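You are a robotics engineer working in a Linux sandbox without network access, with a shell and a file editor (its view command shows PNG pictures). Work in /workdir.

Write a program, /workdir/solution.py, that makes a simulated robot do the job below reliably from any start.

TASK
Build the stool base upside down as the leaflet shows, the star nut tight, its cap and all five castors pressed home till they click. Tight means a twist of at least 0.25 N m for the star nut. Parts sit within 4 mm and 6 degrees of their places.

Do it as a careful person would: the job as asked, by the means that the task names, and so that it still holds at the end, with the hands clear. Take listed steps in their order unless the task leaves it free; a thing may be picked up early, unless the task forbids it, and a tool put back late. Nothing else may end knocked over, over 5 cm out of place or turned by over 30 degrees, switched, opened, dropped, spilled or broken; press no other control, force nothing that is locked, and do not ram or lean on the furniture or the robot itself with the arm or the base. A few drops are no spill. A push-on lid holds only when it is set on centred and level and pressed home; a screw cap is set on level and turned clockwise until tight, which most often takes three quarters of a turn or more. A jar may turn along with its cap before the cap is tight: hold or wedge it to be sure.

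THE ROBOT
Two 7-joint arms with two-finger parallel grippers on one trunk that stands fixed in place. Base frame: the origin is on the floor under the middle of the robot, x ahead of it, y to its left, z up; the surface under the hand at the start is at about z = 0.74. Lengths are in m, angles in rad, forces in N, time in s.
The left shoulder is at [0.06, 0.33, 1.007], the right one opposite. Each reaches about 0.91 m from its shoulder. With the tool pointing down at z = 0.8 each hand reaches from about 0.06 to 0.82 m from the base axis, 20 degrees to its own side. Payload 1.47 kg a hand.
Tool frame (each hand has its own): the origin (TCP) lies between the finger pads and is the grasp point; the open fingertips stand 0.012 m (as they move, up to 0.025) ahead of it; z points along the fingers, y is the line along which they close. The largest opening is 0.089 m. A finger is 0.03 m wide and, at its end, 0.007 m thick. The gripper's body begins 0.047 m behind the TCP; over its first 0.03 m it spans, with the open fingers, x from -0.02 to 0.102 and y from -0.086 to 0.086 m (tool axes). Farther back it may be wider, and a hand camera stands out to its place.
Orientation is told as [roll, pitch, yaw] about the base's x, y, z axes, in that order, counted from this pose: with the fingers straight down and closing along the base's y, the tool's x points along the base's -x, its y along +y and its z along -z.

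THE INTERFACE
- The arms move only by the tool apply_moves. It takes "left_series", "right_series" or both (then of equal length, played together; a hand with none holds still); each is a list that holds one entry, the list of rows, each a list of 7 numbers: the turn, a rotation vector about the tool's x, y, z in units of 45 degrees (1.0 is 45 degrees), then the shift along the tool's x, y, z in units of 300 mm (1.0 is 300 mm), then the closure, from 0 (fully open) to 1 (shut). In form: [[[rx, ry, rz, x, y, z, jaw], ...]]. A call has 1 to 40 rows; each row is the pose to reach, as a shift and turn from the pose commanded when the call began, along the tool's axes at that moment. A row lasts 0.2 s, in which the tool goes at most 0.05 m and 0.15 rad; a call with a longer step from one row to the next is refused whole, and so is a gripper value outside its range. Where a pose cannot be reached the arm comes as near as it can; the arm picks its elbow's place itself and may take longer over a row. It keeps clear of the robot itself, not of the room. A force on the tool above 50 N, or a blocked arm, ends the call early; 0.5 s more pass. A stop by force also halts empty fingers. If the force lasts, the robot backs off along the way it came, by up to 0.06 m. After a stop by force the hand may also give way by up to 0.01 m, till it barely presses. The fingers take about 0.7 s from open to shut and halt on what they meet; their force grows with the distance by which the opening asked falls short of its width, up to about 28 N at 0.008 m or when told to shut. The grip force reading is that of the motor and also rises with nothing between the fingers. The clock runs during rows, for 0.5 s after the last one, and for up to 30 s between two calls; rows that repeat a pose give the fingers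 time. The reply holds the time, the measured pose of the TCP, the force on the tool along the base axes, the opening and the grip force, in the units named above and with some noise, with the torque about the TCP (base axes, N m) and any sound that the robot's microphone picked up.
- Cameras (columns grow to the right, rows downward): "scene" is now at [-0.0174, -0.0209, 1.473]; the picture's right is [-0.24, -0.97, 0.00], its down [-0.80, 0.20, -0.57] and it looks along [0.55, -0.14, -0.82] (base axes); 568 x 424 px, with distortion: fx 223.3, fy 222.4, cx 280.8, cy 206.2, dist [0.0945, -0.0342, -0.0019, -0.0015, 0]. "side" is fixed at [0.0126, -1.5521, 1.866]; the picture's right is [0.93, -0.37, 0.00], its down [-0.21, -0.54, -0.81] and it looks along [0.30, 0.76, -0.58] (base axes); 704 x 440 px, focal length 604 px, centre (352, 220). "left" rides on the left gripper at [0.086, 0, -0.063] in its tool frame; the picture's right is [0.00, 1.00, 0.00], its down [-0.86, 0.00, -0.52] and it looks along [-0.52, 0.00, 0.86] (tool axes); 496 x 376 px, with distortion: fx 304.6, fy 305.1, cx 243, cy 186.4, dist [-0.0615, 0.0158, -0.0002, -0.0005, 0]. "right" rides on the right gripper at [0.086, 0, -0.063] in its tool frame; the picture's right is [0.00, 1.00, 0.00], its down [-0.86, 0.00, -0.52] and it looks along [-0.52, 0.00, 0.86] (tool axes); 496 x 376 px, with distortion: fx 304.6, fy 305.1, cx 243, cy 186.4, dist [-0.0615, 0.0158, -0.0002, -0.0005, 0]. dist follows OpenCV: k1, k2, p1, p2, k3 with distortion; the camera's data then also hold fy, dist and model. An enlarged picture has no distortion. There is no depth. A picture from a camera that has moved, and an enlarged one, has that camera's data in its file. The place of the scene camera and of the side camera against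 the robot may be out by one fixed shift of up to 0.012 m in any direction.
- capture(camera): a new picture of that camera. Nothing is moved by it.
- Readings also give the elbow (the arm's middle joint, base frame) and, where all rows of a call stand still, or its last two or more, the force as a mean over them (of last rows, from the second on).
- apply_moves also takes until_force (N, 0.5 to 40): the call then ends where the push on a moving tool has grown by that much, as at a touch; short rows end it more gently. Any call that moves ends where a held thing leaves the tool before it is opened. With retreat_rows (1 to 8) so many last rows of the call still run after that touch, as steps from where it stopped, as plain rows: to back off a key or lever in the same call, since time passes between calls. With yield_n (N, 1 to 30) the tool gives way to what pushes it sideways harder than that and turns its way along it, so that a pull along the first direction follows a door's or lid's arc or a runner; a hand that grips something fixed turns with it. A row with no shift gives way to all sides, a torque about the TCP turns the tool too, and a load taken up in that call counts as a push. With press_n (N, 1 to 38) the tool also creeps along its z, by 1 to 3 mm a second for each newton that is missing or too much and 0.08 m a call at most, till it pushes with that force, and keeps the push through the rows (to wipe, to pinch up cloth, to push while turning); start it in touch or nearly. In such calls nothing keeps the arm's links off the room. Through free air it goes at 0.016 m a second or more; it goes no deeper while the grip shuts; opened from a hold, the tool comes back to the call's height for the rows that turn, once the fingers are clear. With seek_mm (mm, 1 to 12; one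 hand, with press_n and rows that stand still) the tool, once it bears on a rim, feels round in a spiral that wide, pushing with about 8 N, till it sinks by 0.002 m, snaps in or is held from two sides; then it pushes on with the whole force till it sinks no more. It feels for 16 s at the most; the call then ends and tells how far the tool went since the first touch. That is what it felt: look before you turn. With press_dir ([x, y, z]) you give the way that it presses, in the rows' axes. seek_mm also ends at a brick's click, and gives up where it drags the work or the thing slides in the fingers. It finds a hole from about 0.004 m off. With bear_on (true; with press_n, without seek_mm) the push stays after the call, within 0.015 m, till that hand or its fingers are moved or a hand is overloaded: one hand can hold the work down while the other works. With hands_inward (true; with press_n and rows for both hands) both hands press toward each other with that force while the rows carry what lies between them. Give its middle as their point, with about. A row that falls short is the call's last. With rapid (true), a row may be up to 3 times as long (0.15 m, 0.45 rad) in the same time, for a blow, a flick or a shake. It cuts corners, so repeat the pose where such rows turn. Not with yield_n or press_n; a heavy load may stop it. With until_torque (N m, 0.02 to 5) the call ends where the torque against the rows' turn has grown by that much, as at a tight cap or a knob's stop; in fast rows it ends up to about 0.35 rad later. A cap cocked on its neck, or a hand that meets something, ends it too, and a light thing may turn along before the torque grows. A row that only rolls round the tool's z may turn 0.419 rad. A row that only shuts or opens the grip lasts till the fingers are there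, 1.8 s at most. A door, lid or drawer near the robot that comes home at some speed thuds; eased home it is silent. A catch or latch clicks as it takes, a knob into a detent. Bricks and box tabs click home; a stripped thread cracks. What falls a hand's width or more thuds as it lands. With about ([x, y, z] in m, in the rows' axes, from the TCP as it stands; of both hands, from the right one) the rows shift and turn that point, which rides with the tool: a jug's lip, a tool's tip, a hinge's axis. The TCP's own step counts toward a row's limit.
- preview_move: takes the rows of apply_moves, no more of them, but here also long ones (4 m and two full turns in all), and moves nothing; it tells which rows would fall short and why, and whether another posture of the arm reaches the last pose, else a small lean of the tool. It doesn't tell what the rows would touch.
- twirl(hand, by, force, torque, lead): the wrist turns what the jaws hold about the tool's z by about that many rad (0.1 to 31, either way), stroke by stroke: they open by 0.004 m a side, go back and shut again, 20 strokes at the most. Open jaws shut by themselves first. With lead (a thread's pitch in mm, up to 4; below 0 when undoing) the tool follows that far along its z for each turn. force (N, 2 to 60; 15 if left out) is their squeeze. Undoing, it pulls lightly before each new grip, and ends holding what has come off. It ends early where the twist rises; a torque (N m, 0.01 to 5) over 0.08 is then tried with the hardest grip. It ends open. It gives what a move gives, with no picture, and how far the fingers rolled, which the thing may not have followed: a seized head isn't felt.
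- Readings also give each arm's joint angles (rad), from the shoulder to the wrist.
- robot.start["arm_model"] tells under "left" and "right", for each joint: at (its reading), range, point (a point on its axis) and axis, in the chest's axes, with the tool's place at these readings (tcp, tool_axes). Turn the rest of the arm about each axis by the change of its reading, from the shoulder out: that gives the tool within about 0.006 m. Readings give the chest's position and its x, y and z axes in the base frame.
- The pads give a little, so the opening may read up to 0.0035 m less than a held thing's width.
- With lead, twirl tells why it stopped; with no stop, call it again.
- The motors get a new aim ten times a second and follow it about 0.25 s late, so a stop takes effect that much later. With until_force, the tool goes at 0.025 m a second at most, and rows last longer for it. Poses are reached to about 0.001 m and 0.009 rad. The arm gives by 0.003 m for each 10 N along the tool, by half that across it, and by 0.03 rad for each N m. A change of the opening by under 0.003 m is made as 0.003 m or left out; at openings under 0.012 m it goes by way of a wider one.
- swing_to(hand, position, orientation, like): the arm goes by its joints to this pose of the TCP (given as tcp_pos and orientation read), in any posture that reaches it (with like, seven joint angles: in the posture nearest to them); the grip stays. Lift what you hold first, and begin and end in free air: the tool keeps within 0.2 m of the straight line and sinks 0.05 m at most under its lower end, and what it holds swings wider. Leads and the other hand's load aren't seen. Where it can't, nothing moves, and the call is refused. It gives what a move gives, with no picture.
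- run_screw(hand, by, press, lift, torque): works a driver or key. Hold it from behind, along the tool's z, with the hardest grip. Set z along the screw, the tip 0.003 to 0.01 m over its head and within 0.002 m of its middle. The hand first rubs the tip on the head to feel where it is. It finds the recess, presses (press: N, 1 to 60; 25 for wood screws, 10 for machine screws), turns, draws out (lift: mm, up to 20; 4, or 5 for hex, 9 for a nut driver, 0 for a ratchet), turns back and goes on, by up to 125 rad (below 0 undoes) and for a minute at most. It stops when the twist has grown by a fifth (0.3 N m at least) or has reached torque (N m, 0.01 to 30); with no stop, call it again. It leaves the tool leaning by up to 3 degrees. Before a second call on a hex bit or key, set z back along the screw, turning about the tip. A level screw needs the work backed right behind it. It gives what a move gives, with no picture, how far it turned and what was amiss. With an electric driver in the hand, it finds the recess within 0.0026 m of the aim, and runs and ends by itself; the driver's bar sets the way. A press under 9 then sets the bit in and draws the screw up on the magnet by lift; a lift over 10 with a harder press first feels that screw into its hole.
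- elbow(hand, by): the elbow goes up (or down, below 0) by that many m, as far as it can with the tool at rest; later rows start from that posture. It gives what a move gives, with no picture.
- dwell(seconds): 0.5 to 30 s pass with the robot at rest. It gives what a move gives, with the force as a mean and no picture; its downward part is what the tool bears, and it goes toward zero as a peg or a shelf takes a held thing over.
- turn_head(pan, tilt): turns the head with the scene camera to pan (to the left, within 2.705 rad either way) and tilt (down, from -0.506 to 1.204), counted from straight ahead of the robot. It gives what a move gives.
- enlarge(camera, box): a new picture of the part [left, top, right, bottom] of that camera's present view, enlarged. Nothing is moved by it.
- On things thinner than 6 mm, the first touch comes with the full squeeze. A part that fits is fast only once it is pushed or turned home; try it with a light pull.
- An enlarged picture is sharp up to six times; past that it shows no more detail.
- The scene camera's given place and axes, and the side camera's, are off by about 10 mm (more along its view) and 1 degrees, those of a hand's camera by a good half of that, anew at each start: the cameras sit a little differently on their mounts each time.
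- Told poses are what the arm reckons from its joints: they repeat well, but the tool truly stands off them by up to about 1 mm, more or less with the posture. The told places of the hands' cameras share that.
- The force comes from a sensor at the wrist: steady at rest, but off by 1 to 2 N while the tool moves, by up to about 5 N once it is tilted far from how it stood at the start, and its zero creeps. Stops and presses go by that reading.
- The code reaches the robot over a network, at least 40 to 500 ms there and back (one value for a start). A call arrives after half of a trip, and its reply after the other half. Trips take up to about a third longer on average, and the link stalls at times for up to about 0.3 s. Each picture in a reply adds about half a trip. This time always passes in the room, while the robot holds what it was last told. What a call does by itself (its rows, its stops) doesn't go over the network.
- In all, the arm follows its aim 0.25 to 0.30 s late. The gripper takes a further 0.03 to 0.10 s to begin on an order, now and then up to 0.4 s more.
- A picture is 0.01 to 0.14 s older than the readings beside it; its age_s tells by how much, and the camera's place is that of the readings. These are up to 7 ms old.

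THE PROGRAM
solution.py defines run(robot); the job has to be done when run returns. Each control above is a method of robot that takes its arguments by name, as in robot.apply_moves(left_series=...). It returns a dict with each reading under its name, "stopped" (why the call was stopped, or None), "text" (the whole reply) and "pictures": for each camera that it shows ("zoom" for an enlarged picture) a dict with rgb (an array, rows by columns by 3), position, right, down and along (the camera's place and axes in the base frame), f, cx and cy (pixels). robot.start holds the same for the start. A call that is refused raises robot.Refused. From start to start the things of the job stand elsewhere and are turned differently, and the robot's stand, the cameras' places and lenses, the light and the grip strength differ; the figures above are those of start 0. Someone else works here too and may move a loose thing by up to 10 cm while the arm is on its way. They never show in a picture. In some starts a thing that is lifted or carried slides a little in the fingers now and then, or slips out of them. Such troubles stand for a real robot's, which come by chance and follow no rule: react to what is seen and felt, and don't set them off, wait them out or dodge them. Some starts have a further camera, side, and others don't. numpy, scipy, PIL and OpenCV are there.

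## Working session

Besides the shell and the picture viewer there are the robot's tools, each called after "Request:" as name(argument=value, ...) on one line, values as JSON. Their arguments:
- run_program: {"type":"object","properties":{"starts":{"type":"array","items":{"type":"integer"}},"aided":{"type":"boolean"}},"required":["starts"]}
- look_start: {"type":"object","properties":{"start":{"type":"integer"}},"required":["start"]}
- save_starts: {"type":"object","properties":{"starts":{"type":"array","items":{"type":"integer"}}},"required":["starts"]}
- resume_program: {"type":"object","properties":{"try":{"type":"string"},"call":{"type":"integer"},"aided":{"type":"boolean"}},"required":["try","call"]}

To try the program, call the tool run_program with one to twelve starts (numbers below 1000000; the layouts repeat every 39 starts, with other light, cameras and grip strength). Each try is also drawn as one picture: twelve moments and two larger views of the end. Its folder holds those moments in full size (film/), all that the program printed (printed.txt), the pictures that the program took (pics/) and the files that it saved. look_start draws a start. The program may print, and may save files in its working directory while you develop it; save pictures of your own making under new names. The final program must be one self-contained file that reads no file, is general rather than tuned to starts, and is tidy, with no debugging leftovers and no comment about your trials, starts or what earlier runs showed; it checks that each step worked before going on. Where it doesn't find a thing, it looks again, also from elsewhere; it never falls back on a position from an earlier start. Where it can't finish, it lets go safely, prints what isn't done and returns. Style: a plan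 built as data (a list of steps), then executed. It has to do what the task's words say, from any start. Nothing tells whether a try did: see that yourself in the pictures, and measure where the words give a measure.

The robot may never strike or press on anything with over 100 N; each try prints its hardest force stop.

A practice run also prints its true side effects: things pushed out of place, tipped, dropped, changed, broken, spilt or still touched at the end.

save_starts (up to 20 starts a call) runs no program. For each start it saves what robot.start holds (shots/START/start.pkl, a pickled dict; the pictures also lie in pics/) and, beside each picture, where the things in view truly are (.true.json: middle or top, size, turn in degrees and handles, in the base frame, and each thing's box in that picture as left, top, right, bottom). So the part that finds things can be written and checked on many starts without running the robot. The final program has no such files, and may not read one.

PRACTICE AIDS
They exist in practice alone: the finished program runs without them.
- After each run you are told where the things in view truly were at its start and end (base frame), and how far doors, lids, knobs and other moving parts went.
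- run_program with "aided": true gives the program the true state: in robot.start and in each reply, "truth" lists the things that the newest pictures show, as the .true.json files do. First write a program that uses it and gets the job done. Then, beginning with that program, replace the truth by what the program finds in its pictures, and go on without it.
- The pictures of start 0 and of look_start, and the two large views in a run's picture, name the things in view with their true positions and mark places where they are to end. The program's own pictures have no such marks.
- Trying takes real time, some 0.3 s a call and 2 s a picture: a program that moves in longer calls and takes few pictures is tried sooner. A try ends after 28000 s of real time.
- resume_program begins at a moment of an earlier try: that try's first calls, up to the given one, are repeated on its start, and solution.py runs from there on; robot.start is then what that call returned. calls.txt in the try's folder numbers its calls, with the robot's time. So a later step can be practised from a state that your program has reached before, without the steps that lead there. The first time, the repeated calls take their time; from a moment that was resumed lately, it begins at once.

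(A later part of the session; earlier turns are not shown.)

Request:
run_program(starts=[351,354,357,360,362,365,368,371,374,377,381,385])

```text
start 351: the program ran to its end; ended at 1550 s after 630 calls; force stops 0; side effects: none; picture: runs/032_start351/film.png
truly, at the start (base frame, m): base hub middle [0.399, -0.028, 0.778], turned -22.0 degrees; base leg middle [0.343, 0.181, 0.759], turned 93.0 degrees; base leg middle [0.452, 0.177, 0.759], turned 111.0 degrees; base leg middle [0.566, -0.012, 0.759], turned 66.0 degrees; base leg middle [0.552, 0.197, 0.759], turned 87.0 degrees; base leg middle [0.624, 0.193, 0.759], turned 90.0 degrees; clamp plate middle [0.633, -0.46, 0.747], turned 10.0 degrees; hub washer middle [0.684, 0.14, 0.759], turned -90.0 degrees; star nut middle [0.785, 0.083, 0.747], turned 131.0 degrees; thread cap middle [0.739, 0.307, 0.746], turned -112.0 degrees; grey castor middle [0.525, -0.205, 0.764], turned -169.0 degrees; grey castor middle [0.38, -0.341, 0.764], turned -140.0 degrees; grey castor middle [0.6, -0.332, 0.764], turned 116.0 degrees; grey castor middle [0.37, -0.639, 0.764], turned 86.0 degrees; grey castor middle [0.603, -0.619, 0.764], turned -107.0 degrees; castor block middle [0.446, -0.475, 0.754], turned -90.0 degrees
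truly, at the end (base frame, m): base hub middle [0.513, -0.02, 0.778], turned -132.0 degrees; base leg middle [0.628, 0.004, 0.759], turned 12.0 degrees; base leg middle [0.402, 0.027, 0.759], turned 156.0 degrees; base leg middle [0.571, -0.126, 0.759], turned -60.0 degrees; base leg middle [0.523, 0.098, 0.759], turned 84.0 degrees; base leg middle [0.431, -0.111, 0.759], turned -132.0 degrees; clamp plate middle [0.512, -0.021, 0.785], turned 100.0 degrees; hub washer middle [0.512, -0.022, 0.792], turned -62.0 degrees; star nut middle [0.511, -0.022, 0.801], turned -179.0 degrees; thread cap middle [0.511, -0.022, 0.815], turned 160.0 degrees; grey castor middle [0.347, 0.05, 0.789], turned -28.0 degrees; grey castor middle [0.624, -0.193, 0.789], turned -7.0 degrees; grey castor middle [0.387, -0.181, 0.789], turned -69.0 degrees; grey castor middle [0.706, 0.035, 0.789], turned 72.0 degrees; grey castor middle [0.535, 0.187, 0.789], turned 71.0 degrees; castor block middle [0.446, -0.475, 0.754], turned -90.0 degrees
drop the five legs into the hub: the leg slipped out of the fingers
all steps are done

start 354: the program ran to its end; ended at 984 s after 387 calls; force stops 0; side effects: none; picture: runs/032_start354/film.png
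truly, at the start (base frame, m): base hub middle [0.527, 0.017, 0.778], turned -76.0 degrees; base leg middle [0.372, 0.35, 0.759], turned -93.0 degrees; base leg middle [0.448, 0.158, 0.759], turned -176.0 degrees; base leg middle [0.426, 0.385, 0.759], turned 88.0 degrees; base leg middle [0.849, 0.425, 0.759], turned 84.0 degrees; base leg middle [0.612, 0.403, 0.759], turned 110.0 degrees; clamp plate middle [0.729, -0.33, 0.747], turned 82.0 degrees; hub washer middle [0.707, 0.236, 0.759], turned -102.0 degrees; star nut middle [0.626, 0.181, 0.747], turned -103.0 degrees; grey castor middle [0.602, -0.165, 0.764], turned -84.0 degrees; grey castor middle [0.43, -0.46, 0.764], turned 30.0 degrees; grey castor middle [0.66, 0.056, 0.764], turned 157.0 degrees; grey castor middle [0.418, -0.102, 0.764], turned 91.0 degrees; grey castor middle [0.658, -0.468, 0.764], turned -38.0 degrees; castor block middle [0.496, -0.325, 0.754], turned -90.0 degrees
truly, at the end (base frame, m): base hub middle [0.533, 0.069, 0.778], turned 144.0 degrees; base leg middle [0.434, 0.0, 0.759], turned -144.0 degrees; base leg middle [0.435, 0.141, 0.759], turned 143.0 degrees; base leg middle [0.568, 0.184, 0.759], turned 72.0 degrees; base leg middle [0.921, 0.38, 0.759], turned 97.0 degrees; base leg middle [0.568, -0.044, 0.759], turned -73.0 degrees; clamp plate middle [0.729, -0.33, 0.747], turned 82.0 degrees; hub washer middle [0.707, 0.236, 0.759], turned -102.0 degrees; star nut middle [0.626, 0.181, 0.747], turned -103.0 degrees; grey castor middle [0.602, -0.165, 0.764], turned -84.0 degrees; grey castor middle [0.43, -0.46, 0.764], turned 30.0 degrees; grey castor middle [0.516, 0.543, 0.764], turned -89.0 degrees; grey castor middle [0.418, -0.102, 0.764], turned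 91.0 degrees; grey castor middle [0.658, -0.468, 0.764], turned -38.0 degrees; castor block middle [0.496, -0.325, 0.754], turned -90.0 degrees
drop the five legs into the hub: the leg is no longer where it was
drop the five legs into the hub: there is no way to take hold of the leg
drop the five legs into the hub: the fingers did not close on the leg
drop the five legs into the hub: there is no way to take hold of the leg
drop the five legs into the hub: there is no way to take hold of the leg
drop the five legs into the hub: the leg is no longer where it was
drop the five legs into the hub: there is no way to take hold of the leg
drop the five legs into the hub: there is no way to take hold of the leg
not done: drop the five legs into the hub; lay the clamp plate over the stud; lay the washer on the plate; set the star nut on the stud; screw the star nut tight; press the cap home; press the five castors home

start 357: the program ran to its end; ended at 1682 s after 602 calls; force stops 0; side effects: sb guard on the floor; picture: runs/032_start357/film.png
truly, at the start (base frame, m): base hub middle [0.484, 0.031, 0.778], turned -90.0 degrees; base leg middle [0.71, 0.176, 0.759], turned 4.0 degrees; base leg middle [0.391, 0.275, 0.759], turned 83.0 degrees; base leg middle [0.54, 0.203, 0.759], turned 59.0 degrees; base leg middle [0.876, 0.291, 0.759], turned 97.0 degrees; base leg middle [0.569, 0.394, 0.759], turned 103.0 degrees; clamp plate middle [0.647, -0.059, 0.747], turned -52.0 degrees; hub washer middle [0.759, 0.322, 0.759], turned -89.0 degrees; star nut middle [0.443, 0.421, 0.747], turned -82.0 degrees; thread cap middle [0.651, 0.368, 0.746], turned -93.0 degrees; grey castor middle [0.425, -0.467, 0.764], turned -78.0 degrees; grey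 castor middle [0.501, -0.475, 0.764], turned 123.0 degrees; grey castor middle [0.646, -0.283, 0.764], turned 179.0 degrees; grey castor middle [0.708, -0.447, 0.764], turned 179.0 degrees; grey castor middle [0.551, -0.248, 0.779], turned -91.0 degrees; castor block middle [0.496, -0.325, 0.754], turned -90.0 degrees
truly, at the end (base frame, m): base hub middle [0.533, -0.004, 0.778], turned 144.0 degrees; base leg middle [0.568, -0.117, 0.759], turned -72.0 degrees; base leg middle [0.434, -0.073, 0.759], turned -144.0 degrees; base leg middle [0.434, 0.069, 0.759], turned 143.0 degrees; base leg middle [0.651, -0.003, 0.759], turned 0.0 degrees; base leg middle [0.568, 0.111, 0.759], turned 72.0 degrees; clamp plate middle [0.531, -0.003, 0.785], turned -39.0 degrees; hub washer middle [0.53, -0.002, 0.792], turned -84.0 degrees; star nut middle [0.531, -0.003, 0.801], turned 168.0 degrees; thread cap middle [0.225, 0.916, 0.006], turned -140.0 degrees; grey castor middle [0.425, -0.467, 0.764], turned -78.0 degrees; grey castor middle [0.501, -0.475, 0.764], turned 123.0 degrees; grey castor middle [0.646, -0.283, 0.764], turned 179.0 degrees; grey castor middle [0.708, -0.447, 0.764], turned 179.0 degrees; grey castor middle [0.551, -0.248, 0.779], turned -91.0 degrees; castor block middle [0.496, -0.325, 0.754], turned -90.0 degrees
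press the cap home: the cap slipped out of the fingers
press the cap home: no cap was found
press the cap home: no cap was found
press the cap home: no cap was found
press the cap home: no cap was found
press the cap home: no cap was found
press the cap home: no cap was found
press the cap home: no cap was found
not done: press the cap home; press the five castors home

start 360: the program ran to its end; ended at 1557 s after 712 calls; force stops 0; side effects: none; picture: runs/032_start360/film.png
truly, at the start (base frame, m): base hub middle [0.406, -0.061, 0.778], turned -179.0 degrees; base leg middle [0.342, 0.336, 0.759], turned 86.0 degrees; base leg middle [0.474, 0.451, 0.759], turned -128.0 degrees; base leg middle [0.608, 0.412, 0.759], turned 87.0 degrees; base leg middle [0.795, 0.294, 0.759], turned 95.0 degrees; base leg middle [0.573, 0.091, 0.759], turned -179.0 degrees; clamp plate middle [0.6, -0.051, 0.747], turned 61.0 degrees; hub washer middle [0.677, 0.3, 0.759], turned -96.0 degrees; star nut middle [0.626, 0.194, 0.747], turned -164.0 degrees; thread cap middle [0.486, 0.187, 0.746], turned -110.0 degrees; grey castor middle [0.377, -0.477, 0.764], turned -18.0 degrees; grey castor middle [0.698, -0.349, 0.764], turned 20.0 degrees; grey castor middle [0.447, -0.179, 0.764], turned 68.0 degrees; grey castor middle [0.506, -0.493, 0.764], turned -19.0 degrees; grey castor middle [0.596, -0.28, 0.764], turned -39.0 degrees; peg board middle [0.684, 0.365, 0.752], turned -96.0 degrees
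truly, at the end (base frame, m): base hub middle [0.484, 0.009, 0.778], turned 144.0 degrees; base leg middle [0.52, -0.104, 0.759], turned -71.0 degrees; base leg middle [0.602, 0.011, 0.759], turned 0.0 degrees; base leg middle [0.384, 0.08, 0.759], turned 145.0 degrees; base leg middle [0.385, -0.061, 0.759], turned -144.0 degrees; base leg middle [0.519, 0.124, 0.759], turned 72.0 degrees; clamp plate middle [0.482, 0.011, 0.785], turned -60.0 degrees; hub washer middle [0.482, 0.01, 0.792], turned -114.0 degrees; star nut middle [0.482, 0.01, 0.801], turned -35.0 degrees; thread cap middle [0.482, 0.01, 0.815], turned -173.0 degrees; grey castor middle [0.326, 0.108, 0.789], turned -81.0 degrees; grey castor middle [0.685, 0.024, 0.789], turned 59.0 degrees; grey castor middle [0.551, -0.189, 0.789], turned -61.0 degrees; grey castor middle [0.546, 0.211, 0.789], turned 79.0 degrees; grey castor middle [0.328, -0.121, 0.789], turned -80.0 degrees; castor block middle [0.446, -0.325, 0.754], turned -90.0 degrees
drop the five legs into the hub: the leg is no longer where it was
press the five castors home: the castor slipped out of the fingers
all steps are done

start 362: the program ran to its end; ended at 1882 s after 747 calls; force stops 0; side effects: none; picture: runs/032_start362/film.png
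truly, at the start (base frame, m): base hub middle [0.498, -0.02, 0.778], turned -78.0 degrees; base leg middle [0.339, 0.343, 0.759], turned -100.0 degrees; base leg middle [0.421, 0.161, 0.759], turned 167.0 degrees; base leg middle [0.448, 0.386, 0.759], turned 112.0 degrees; base leg middle [0.581, 0.409, 0.759], turned 76.0 degrees; base leg middle [0.63, 0.173, 0.759], turned -35.0 degrees; clamp plate middle [0.701, -0.298, 0.747], turned 73.0 degrees; hub washer middle [0.684, 0.29, 0.759], turned -90.0 degrees; star nut middle [0.783, 0.307, 0.747], turned -76.0 degrees; thread cap middle [0.844, 0.292, 0.746], turned 82.0 degrees; grey castor middle [0.364, -0.067, 0.764], turned 6.0 degrees; grey castor middle [0.514, -0.42, 0.779], turned 83.0 degrees; grey castor middle [0.371, -0.185, 0.764], turned -6.0 degrees; grey castor middle [0.661, -0.438, 0.764], turned -46.0 degrees; grey castor middle [0.632, -0.086, 0.764], turned -116.0 degrees; castor block middle [0.432, -0.345, 0.754], turned -92.0 degrees
truly, at the end (base frame, m): base hub middle [0.502, -0.008, 0.778], turned -79.0 degrees; base leg middle [0.524, -0.128, 0.759], turned -80.0 degrees; base leg middle [0.413, 0.07, 0.759], turned 138.0 degrees; base leg middle [0.397, -0.069, 0.759], turned -151.0 degrees; base leg middle [0.621, -0.025, 0.759], turned -7.0 degrees; base leg middle [0.551, 0.1, 0.759], turned 66.0 degrees; clamp plate middle [0.502, -0.01, 0.785], turned 98.0 degrees; hub washer middle [0.502, -0.01, 0.792], turned 95.0 degrees; star nut middle [0.502, -0.01, 0.801], turned -23.0 degrees; thread cap middle [0.502, -0.01, 0.815], turned -63.0 degrees; grey castor middle [0.361, 0.105, 0.789], turned -75.0 degrees; grey castor middle [0.575, 0.154, 0.789], turned -114.0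 degrees; grey castor middle [0.33, -0.121, 0.789], turned -95.0 degrees; grey castor middle [0.706, -0.023, 0.789], turned 45.0 degrees; grey castor middle [0.55, -0.211, 0.789], turned -35.0 degrees; castor block middle [0.431, -0.344, 0.754], turned -91.0 degrees
set the hub where the base has room: the castor is no longer where it was
set the star nut on the stud: the base is not where it was seen
all steps are done

start 365: the program ran to its end; ended at 1438 s after 593 calls; force stops 0; side effects: none; picture: runs/032_start365/film.png
truly, at the start (base frame, m): base hub middle [0.518, -0.244, 0.778], turned 0.0 degrees; base leg middle [0.466, 0.324, 0.759], turned 87.0 degrees; base leg middle [0.548, 0.145, 0.759], turned 95.0 degrees; base leg middle [0.665, -0.137, 0.759], turned -174.0 degrees; base leg middle [0.646, 0.225, 0.759], turned 63.0 degrees; base leg middle [0.713, 0.015, 0.759], turned 148.0 degrees; clamp plate middle [0.767, -0.276, 0.747], turned -85.0 degrees; hub washer middle [0.777, 0.129, 0.759], turned -83.0 degrees; star nut middle [0.752, 0.406, 0.747], turned 70.0 degrees; thread cap middle [0.756, 0.341, 0.746], turned 165.0 degrees; grey castor middle [0.646, -0.261, 0.764], turned 145.0 degrees; grey castor middle [0.635, -0.373, 0.764], turned -137.0 degrees; grey castor middle [0.746, -0.431, 0.764], turned -110.0 degrees; grey castor middle [0.756, -0.533, 0.764], turned -88.0 degrees; grey castor middle [0.738, -0.632, 0.764], turned 64.0 degrees; castor block middle [0.546, -0.475, 0.754], turned -90.0 degrees
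truly, at the end (base frame, m): base hub middle [0.595, -0.009, 0.778], turned -76.0 degrees; base leg middle [0.715, -0.02, 0.759], turned -4.0 degrees; base leg middle [0.505, 0.067, 0.759], turned 139.0 degrees; base leg middle [0.624, -0.128, 0.759], turned -77.0 degrees; base leg middle [0.64, 0.1, 0.759], turned 68.0 degrees; base leg middle [0.493, -0.074, 0.759], turned -148.0 degrees; clamp plate middle [0.596, -0.012, 0.785], turned -78.0 degrees; hub washer middle [0.595, -0.011, 0.792], turned -119.0 degrees; star nut middle [0.595, -0.011, 0.801], turned 19.0 degrees; thread cap middle [0.595, -0.011, 0.815], turned -149.0 degrees; grey castor middle [0.63, -0.212, 0.789], turned -134.0 degrees; grey castor middle [0.423, -0.127, 0.789], turned -112.0 degrees; grey castor middle [0.668, 0.186, 0.789], turned 87.0 degrees; grey castor middle [0.459, 0.128, 0.789], turned 47.0 degrees; grey castor middle [0.775, -0.022, 0.789], turned 167.0 degrees; castor block middle [0.546, -0.475, 0.754], turned -90.0 degrees
all steps are done

start 368: the program ran to its end; ended at 1397 s after 646 calls; force stops 0; side effects: none; picture: runs/032_start368/film.png
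truly, at the start (base frame, m): base hub middle [0.671, -0.13, 0.778], turned -12.0 degrees; base leg middle [0.34, 0.311, 0.759], turned 96.0 degrees; base leg middle [0.391, 0.079, 0.759], turned -98.0 degrees; base leg middle [0.465, 0.309, 0.759], turned 88.0 degrees; base leg middle [0.563, 0.085, 0.759], turned -77.0 degrees; base leg middle [0.791, 0.25, 0.759], turned -99.0 degrees; clamp plate middle [0.667, -0.373, 0.747], turned -34.0 degrees; hub washer middle [0.652, 0.153, 0.759], turned -97.0 degrees; star nut middle [0.604, 0.365, 0.747], turned 170.0 degrees; thread cap middle [0.685, 0.368, 0.746], turned -26.0 degrees; grey castor middle [0.364, -0.225, 0.764], turned -103.0 degrees; grey castor middle [0.45, -0.199, 0.764], turned -178.0 degrees; grey castor middle [0.487, -0.548, 0.764], turned 24.0 degrees; grey castor middle [0.346, -0.067, 0.764], turned -2.0 degrees; grey castor middle [0.46, -0.079, 0.764], turned -166.0 degrees; castor block middle [0.446, -0.375, 0.754], turned -90.0 degrees
truly, at the end (base frame, m): base hub middle [0.489, -0.037, 0.778], turned -68.0 degrees; base leg middle [0.397, -0.116, 0.759], turned -140.0 degrees; base leg middle [0.609, -0.032, 0.759], turned 4.0 degrees; base leg middle [0.388, 0.025, 0.759], turned 148.0 degrees; base leg middle [0.52, 0.077, 0.759], turned 75.0 degrees; base leg middle [0.533, -0.151, 0.759], turned -69.0 degrees; clamp plate middle [0.49, -0.039, 0.785], turned -9.0 degrees; hub washer middle [0.489, -0.039, 0.792], turned -50.0 degrees; star nut middle [0.489, -0.04, 0.801], turned 111.0 degrees; thread cap middle [0.489, -0.04, 0.815], turned -61.0 degrees; grey castor middle [0.332, -0.178, 0.789], turned -116.0 degrees; grey castor middle [0.34, 0.061, 0.789], turned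 -16.0 degrees; grey castor middle [0.573, -0.23, 0.789], turned -36.0 degrees; grey castor middle [0.547, 0.136, 0.789], turned -57.0 degrees; grey castor middle [0.671, -0.017, 0.789], turned 144.0 degrees; castor block middle [0.446, -0.375, 0.754], turned -90.0 degrees
drop the five legs into the hub: the leg is no longer where it was
all steps are done

start 371: the program ran to its end; ended at 1439 s after 622 calls; force stops 0; side effects: none; picture: runs/032_start371/film.png
truly, at the start (base frame, m): base hub middle [0.394, -0.106, 0.778], turned -60.0 degrees; base leg middle [0.391, 0.086, 0.759], turned 86.0 degrees; base leg middle [0.381, 0.287, 0.759], turned 87.0 degrees; base leg middle [0.499, 0.275, 0.759], turned 99.0 degrees; base leg middle [0.647, -0.059, 0.759], turned 69.0 degrees; base leg middle [0.567, 0.284, 0.759], turned 88.0 degrees; clamp plate middle [0.774, -0.387, 0.747], turned -62.0 degrees; hub washer middle [0.742, 0.237, 0.759], turned -118.0 degrees; star nut middle [0.556, 0.062, 0.747], turned -75.0 degrees; thread cap middle [0.529, 0.13, 0.746], turned 124.0 degrees; grey castor middle [0.323, -0.267, 0.764], turned -113.0 degrees; grey castor middle [0.496, -0.541, 0.764], turned 102.0 degrees; grey castor middle [0.533, -0.091, 0.764], turned 92.0 degrees; grey castor middle [0.374, -0.557, 0.764], turned 38.0 degrees; grey castor middle [0.493, -0.243, 0.764], turned -149.0 degrees; castor block middle [0.43, -0.368, 0.754], turned -96.0 degrees
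truly, at the end (base frame, m): base hub middle [0.513, -0.033, 0.778], turned 96.0 degrees; base leg middle [0.395, -0.005, 0.759], turned 168.0 degrees; base leg middle [0.594, -0.119, 0.759], turned -47.0 degrees; base leg middle [0.498, 0.089, 0.759], turned 97.0 degrees; base leg middle [0.453, -0.134, 0.759], turned -120.0 degrees; base leg middle [0.621, 0.02, 0.759], turned 25.0 degrees; clamp plate middle [0.512, -0.031, 0.785], turned -139.0 degrees; hub washer middle [0.512, -0.031, 0.792], turned 106.0 degrees; star nut middle [0.512, -0.03, 0.801], turned 56.0 degrees; thread cap middle [0.512, -0.03, 0.815], turned 29.0 degrees; grey castor middle [0.696, 0.065, 0.789], turned 67.0 degrees; grey castor middle [0.42, -0.214, 0.789], turned -74.0 degrees; grey castor middle [0.483, 0.149, 0.789], turned -114.0 degrees; grey castor middle [0.66, -0.172, 0.789], turned 7.0 degrees; grey castor middle [0.335, 0.002, 0.789], turned -34.0 degrees; castor block middle [0.43, -0.368, 0.754], turned -96.0 degrees
press the five castors home: the castor is no longer where it was
all steps are done

start 374: the program ran to its end; ended at 1215 s after 576 calls; force stops 0; side effects: none; picture: runs/032_start374/film.png
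truly, at the start (base frame, m): base hub middle [0.673, 0.086, 0.778], turned -99.0 degrees; base leg middle [0.337, 0.221, 0.759], turned 94.0 degrees; base leg middle [0.393, 0.342, 0.759], turned 92.0 degrees; base leg middle [0.463, 0.284, 0.759], turned -100.0 degrees; base leg middle [0.575, 0.301, 0.759], turned 97.0 degrees; base leg middle [0.434, 0.033, 0.759], turned 25.0 degrees; clamp plate middle [0.715, -0.375, 0.747], turned -98.0 degrees; hub washer middle [0.708, 0.254, 0.759], turned -109.0 degrees; star nut middle [0.521, 0.479, 0.747], turned 91.0 degrees; thread cap middle [0.627, 0.432, 0.746], turned -5.0 degrees; grey castor middle [0.626, -0.059, 0.764], turned -180.0 degrees; grey castor middle [0.439, -0.531, 0.764], turned -155.0 degrees; grey castor middle [0.406, -0.117, 0.764], turned -12.0 degrees; grey castor middle [0.593, -0.492, 0.764], turned -84.0 degrees; grey castor middle [0.589, -0.154, 0.764], turned 175.0 degrees; castor block middle [0.446, -0.375, 0.754], turned -90.0 degrees
truly, at the end (base frame, m): base hub middle [0.478, 0.039, 0.778], turned 72.0 degrees; base leg middle [0.382, 0.112, 0.759], turned 144.0 degrees; base leg middle [0.382, -0.03, 0.759], turned -144.0 degrees; base leg middle [0.515, 0.156, 0.759], turned 72.0 degrees; base leg middle [0.599, 0.042, 0.759], turned 0.0 degrees; base leg middle [0.516, -0.073, 0.759], turned -72.0 degrees; clamp plate middle [0.479, 0.042, 0.785], turned -58.0 degrees; hub washer middle [0.479, 0.041, 0.792], turned -143.0 degrees; star nut middle [0.479, 0.041, 0.801], turned 38.0 degrees; thread cap middle [0.479, 0.041, 0.815], turned -84.0 degrees; grey castor middle [0.307, -0.079, 0.789], turned -160.0 degrees; grey castor middle [0.681, 0.056, 0.789],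 turned 60.0 degrees; grey castor middle [0.324, 0.141, 0.789], turned -79.0 degrees; grey castor middle [0.541, 0.242, 0.789], turned 79.0 degrees; grey castor middle [0.537, -0.129, 0.789], turned 102.0 degrees; castor block middle [0.446, -0.375, 0.754], turned -90.0 degrees
all steps are done

start 377: the program ran to its end; ended at 1791 s after 719 calls; force stops 0; side effects: none; picture: runs/032_start377/film.png
truly, at the start (base frame, m): base hub middle [0.673, -0.051, 0.778], turned 86.0 degrees; base leg middle [0.477, 0.29, 0.759], turned -102.0 degrees; base leg middle [0.565, 0.443, 0.759], turned -100.0 degrees; base leg middle [0.555, 0.113, 0.759], turned -88.0 degrees; base leg middle [0.707, 0.097, 0.759], turned -171.0 degrees; base leg middle [0.665, 0.273, 0.759], turned 103.0 degrees; clamp plate middle [0.725, -0.411, 0.747], turned -2.0 degrees; hub washer middle [0.803, 0.18, 0.759], turned -85.0 degrees; star nut middle [0.571, 0.311, 0.747], turned -178.0 degrees; thread cap middle [0.733, 0.336, 0.746], turned 151.0 degrees; grey castor middle [0.493, -0.103, 0.764], turned -133.0 degrees; grey castor middle [0.468, -0.516, 0.764], turned -157.0 degrees; grey castor middle [0.723, -0.211, 0.764], turned -119.0 degrees; grey castor middle [0.575, -0.209, 0.764], turned -169.0 degrees; grey castor middle [0.875, -0.336, 0.764], turned 32.0 degrees; castor block middle [0.546, -0.375, 0.754], turned -90.0 degrees
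truly, at the end (base frame, m): base hub middle [0.589, -0.054, 0.778], turned 76.0 degrees; base leg middle [0.636, -0.162, 0.759], turned -67.0 degrees; base leg middle [0.71, -0.042, 0.759], turned 5.0 degrees; base leg middle [0.489, 0.013, 0.759], turned 147.0 degrees; base leg middle [0.498, -0.129, 0.759], turned -140.0 degrees; base leg middle [0.619, 0.065, 0.759], turned 76.0 degrees; clamp plate middle [0.59, -0.052, 0.785], turned -51.0 degrees; hub washer middle [0.59, -0.052, 0.792], turned -100.0 degrees; star nut middle [0.59, -0.051, 0.801], turned -173.0 degrees; thread cap middle [0.59, -0.051, 0.815], turned -142.0 degrees; grey castor middle [0.652, 0.133, 0.789], turned -17.0 degrees; grey castor middle [0.651, -0.238, 0.789], turned -157.0 degrees; grey castor middle [0.441, 0.055, 0.789], turned 4.0 degrees; grey castor middle [0.438, -0.192, 0.789], turned -98.0 degrees; grey castor middle [0.791, -0.022, 0.789], turned 64.0 degrees; castor block middle [0.546, -0.375, 0.754], turned -90.0 degrees
lay the clamp plate over the stud: the base is not where it was seen
press the five castors home: the castor slipped out of the fingers
all steps are done

start 381: the program ran to its end; ended at 1401 s after 621 calls; force stops 0; side effects: none; picture: runs/032_start381/film.png
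truly, at the start (base frame, m): base hub middle [0.523, -0.1, 0.778], turned -173.0 degrees; base leg middle [0.406, 0.255, 0.759], turned 91.0 degrees; base leg middle [0.521, 0.341, 0.759], turned -79.0 degrees; base leg middle [0.498, 0.045, 0.759], turned -30.0 degrees; base leg middle [0.632, 0.267, 0.759], turned 78.0 degrees; base leg middle [0.714, 0.102, 0.759], turned -164.0 degrees; clamp plate middle [0.686, -0.485, 0.747], turned 85.0 degrees; hub washer middle [0.765, 0.211, 0.759], turned -88.0 degrees; star nut middle [0.646, -0.042, 0.747], turned 160.0 degrees; thread cap middle [0.479, 0.215, 0.746], turned 79.0 degrees; grey castor middle [0.586, -0.222, 0.764], turned -95.0 degrees; grey castor middle [0.404, -0.116, 0.764], turned 9.0 degrees; grey castor middle [0.748, -0.106, 0.764], turned -44.0 degrees; grey castor middle [0.688, -0.267, 0.764], turned -118.0 degrees; grey castor middle [0.464, -0.263, 0.764], turned -112.0 degrees; castor block middle [0.496, -0.425, 0.754], turned -90.0 degrees
truly, at the end (base frame, m): base hub middle [0.552, 0.038, 0.778], turned 136.0 degrees; base leg middle [0.463, 0.122, 0.759], turned 136.0 degrees; base leg middle [0.57, -0.079, 0.759], turned -80.0 degrees; base leg middle [0.669, 0.023, 0.759], turned -8.0 degrees; base leg middle [0.603, 0.147, 0.759], turned 64.0 degrees; base leg middle [0.444, -0.017, 0.759], turned -152.0 degrees; clamp plate middle [0.55, 0.04, 0.785], turned 28.0 degrees; hub washer middle [0.55, 0.04, 0.792], turned -126.0 degrees; star nut middle [0.55, 0.04, 0.801], turned -46.0 degrees; thread cap middle [0.55, 0.04, 0.815], turned -99.0 degrees; grey castor middle [0.413, 0.159, 0.789], turned -78.0 degrees; grey castor middle [0.393, -0.057, 0.789], turned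 -17.0 degrees; grey castor middle [0.632, 0.23, 0.789], turned 102.0 degrees; grey castor middle [0.728, 0.018, 0.789], turned 163.0 degrees; grey castor middle [0.575, -0.139, 0.789], turned 123.0 degrees; castor block middle [0.496, -0.425, 0.754], turned -90.0 degrees
find the parts: the hub was not seen well enough to calibrate on
all steps are done

start 385: the program ran to its end; ended at 1416 s after 638 calls; force stops 0; side effects: none; picture: runs/032_start385/film.png
truly, at the start (base frame, m): base hub middle [0.476, 0.039, 0.778], turned 95.0 degrees; base leg middle [0.392, 0.292, 0.759], turned -99.0 degrees; base leg middle [0.475, 0.369, 0.759], turned 88.0 degrees; base leg middle [0.531, 0.374, 0.759], turned 90.0 degrees; base leg middle [0.593, 0.183, 0.759], turned -150.0 degrees; base leg middle [0.639, 0.363, 0.759], turned -72.0 degrees; clamp plate middle [0.695, -0.259, 0.747], turned -173.0 degrees; hub washer middle [0.752, 0.22, 0.759], turned -93.0 degrees; star nut middle [0.783, 0.458, 0.747], turned 55.0 degrees; thread cap middle [0.75, 0.034, 0.746], turned 71.0 degrees; grey castor middle [0.604, -0.101, 0.764], turned 91.0 degrees; grey castor middle [0.48, -0.099, 0.764], turned 91.0 degrees; grey castor middle [0.626, 0.074, 0.764], turned -77.0 degrees; grey castor middle [0.466, -0.189, 0.764], turned 15.0 degrees; grey castor middle [0.563, -0.188, 0.764], turned 69.0 degrees; castor block middle [0.496, -0.325, 0.754], turned -90.0 degrees
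truly, at the end (base frame, m): base hub middle [0.564, 0.061, 0.778], turned -168.0 degrees; base leg middle [0.445, 0.034, 0.759], turned -167.0 degrees; base leg middle [0.672, 0.012, 0.759], turned -24.0 degrees; base leg middle [0.551, -0.06, 0.759], turned -95.0 degrees; base leg middle [0.501, 0.163, 0.759], turned 120.0 degrees; base leg middle [0.641, 0.15, 0.759], turned 49.0 degrees; clamp plate middle [0.563, 0.06, 0.785], turned 134.0 degrees; hub washer middle [0.562, 0.06, 0.792], turned -63.0 degrees; star nut middle [0.562, 0.06, 0.801], turned -178.0 degrees; thread cap middle [0.562, 0.06, 0.815], turned 177.0 degrees; grey castor middle [0.725, -0.015, 0.789], turned 167.0 degrees; grey castor middle [0.385, 0.009, 0.789], turned -33.0 degrees; grey castor middle [0.463, 0.213, 0.789], turned -93.0 degrees; grey castor middle [0.685, 0.222, 0.789], turned 108.0 degrees; grey castor middle [0.538, -0.149, 0.789], turned -112.0 degrees; castor block middle [0.496, -0.325, 0.754], turned -90.0 degrees
all steps are done
```

View /workdir/runs/032_start354/film.png

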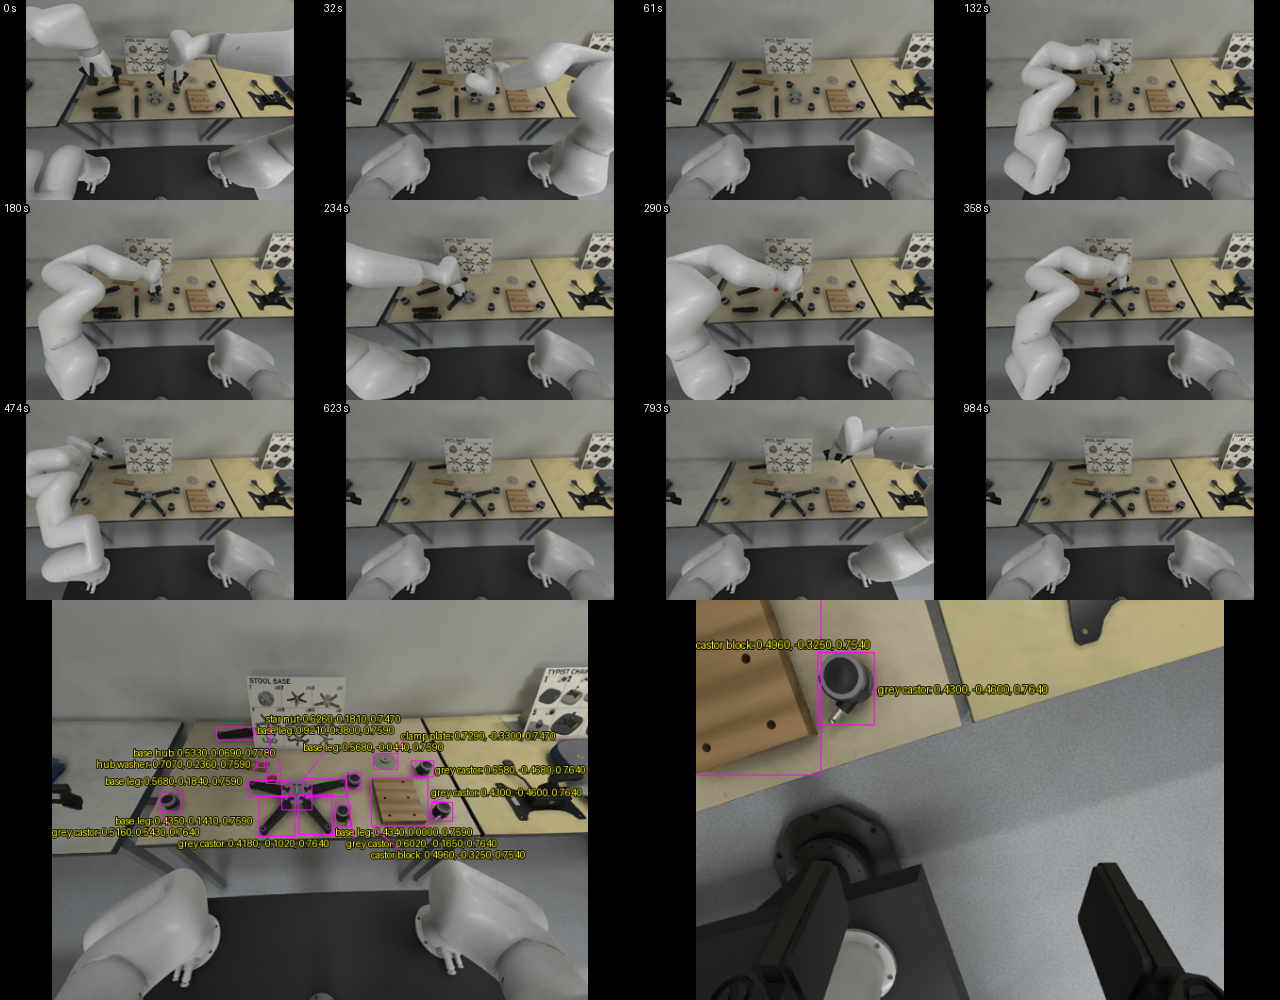

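```bash
cd /workdir; cat runs/032_start354/printed.txt; ls runs/032_start354 runs/032_start354/pics | head -30; ls runs/032_start354/pics | wc -l; tail -n 5 runs/032_start354/calls.txt | cut -c1-300; wc -l dev/src/*.py
```

```text
drop the five legs into the hub: the leg is no longer where it was
drop the five legs into the hub: there is no way to take hold of the leg
drop the five legs into the hub: the fingers did not close on the leg
drop the five legs into the hub: there is no way to take hold of the leg
drop the five legs into the hub: there is no way to take hold of the leg
drop the five legs into the hub: the leg is no longer where it was
drop the five legs into the hub: there is no way to take hold of the leg
drop the five legs into the hub: there is no way to take hold of the leg
not done: drop the five legs into the hub; lay the clamp plate over the stud; lay the washer on the plate; set the star nut on the stud; screw the star nut tight; press the cap home; press the five castors home
runs/032_start354:
calls.txt
film
film.png
pics
printed.txt
solution.py

runs/032_start354/pics:
000_left.json
000_left.png
000_right.json
000_right.png
000_scene.json
000_scene.png
000_side.json
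000_side.png
005_zoom.json
005_zoom.png
007_zoom.json
007_zoom.png
009_zoom.json
009_zoom.png
012_zoom.json
012_zoom.png
015_zoom.json
015_zoom.png
018_zoom.json
018_zoom.png
020_zoom.json
262
383 956.0 s apply_moves
384 956.1 s enlarge
385 978.9 s apply_moves
386 981.7 s swing_to
387 984.4 s swing_to
   128 dev/src/10_head.py
    91 dev/src/15_debug.py
   192 dev/src/20_shapes.py
   236 dev/src/30_vision.py
   349 dev/src/35_bench.py
    83 dev/src/40_arms.py
   292 dev/src/45_hands.py
   351 dev/src/50_plan.py
   293 dev/src/60_seeing.py
   205 dev/src/70_handling.py
   289 dev/src/80_steps.py
    82 dev/src/90_run.py
  2591 total
```

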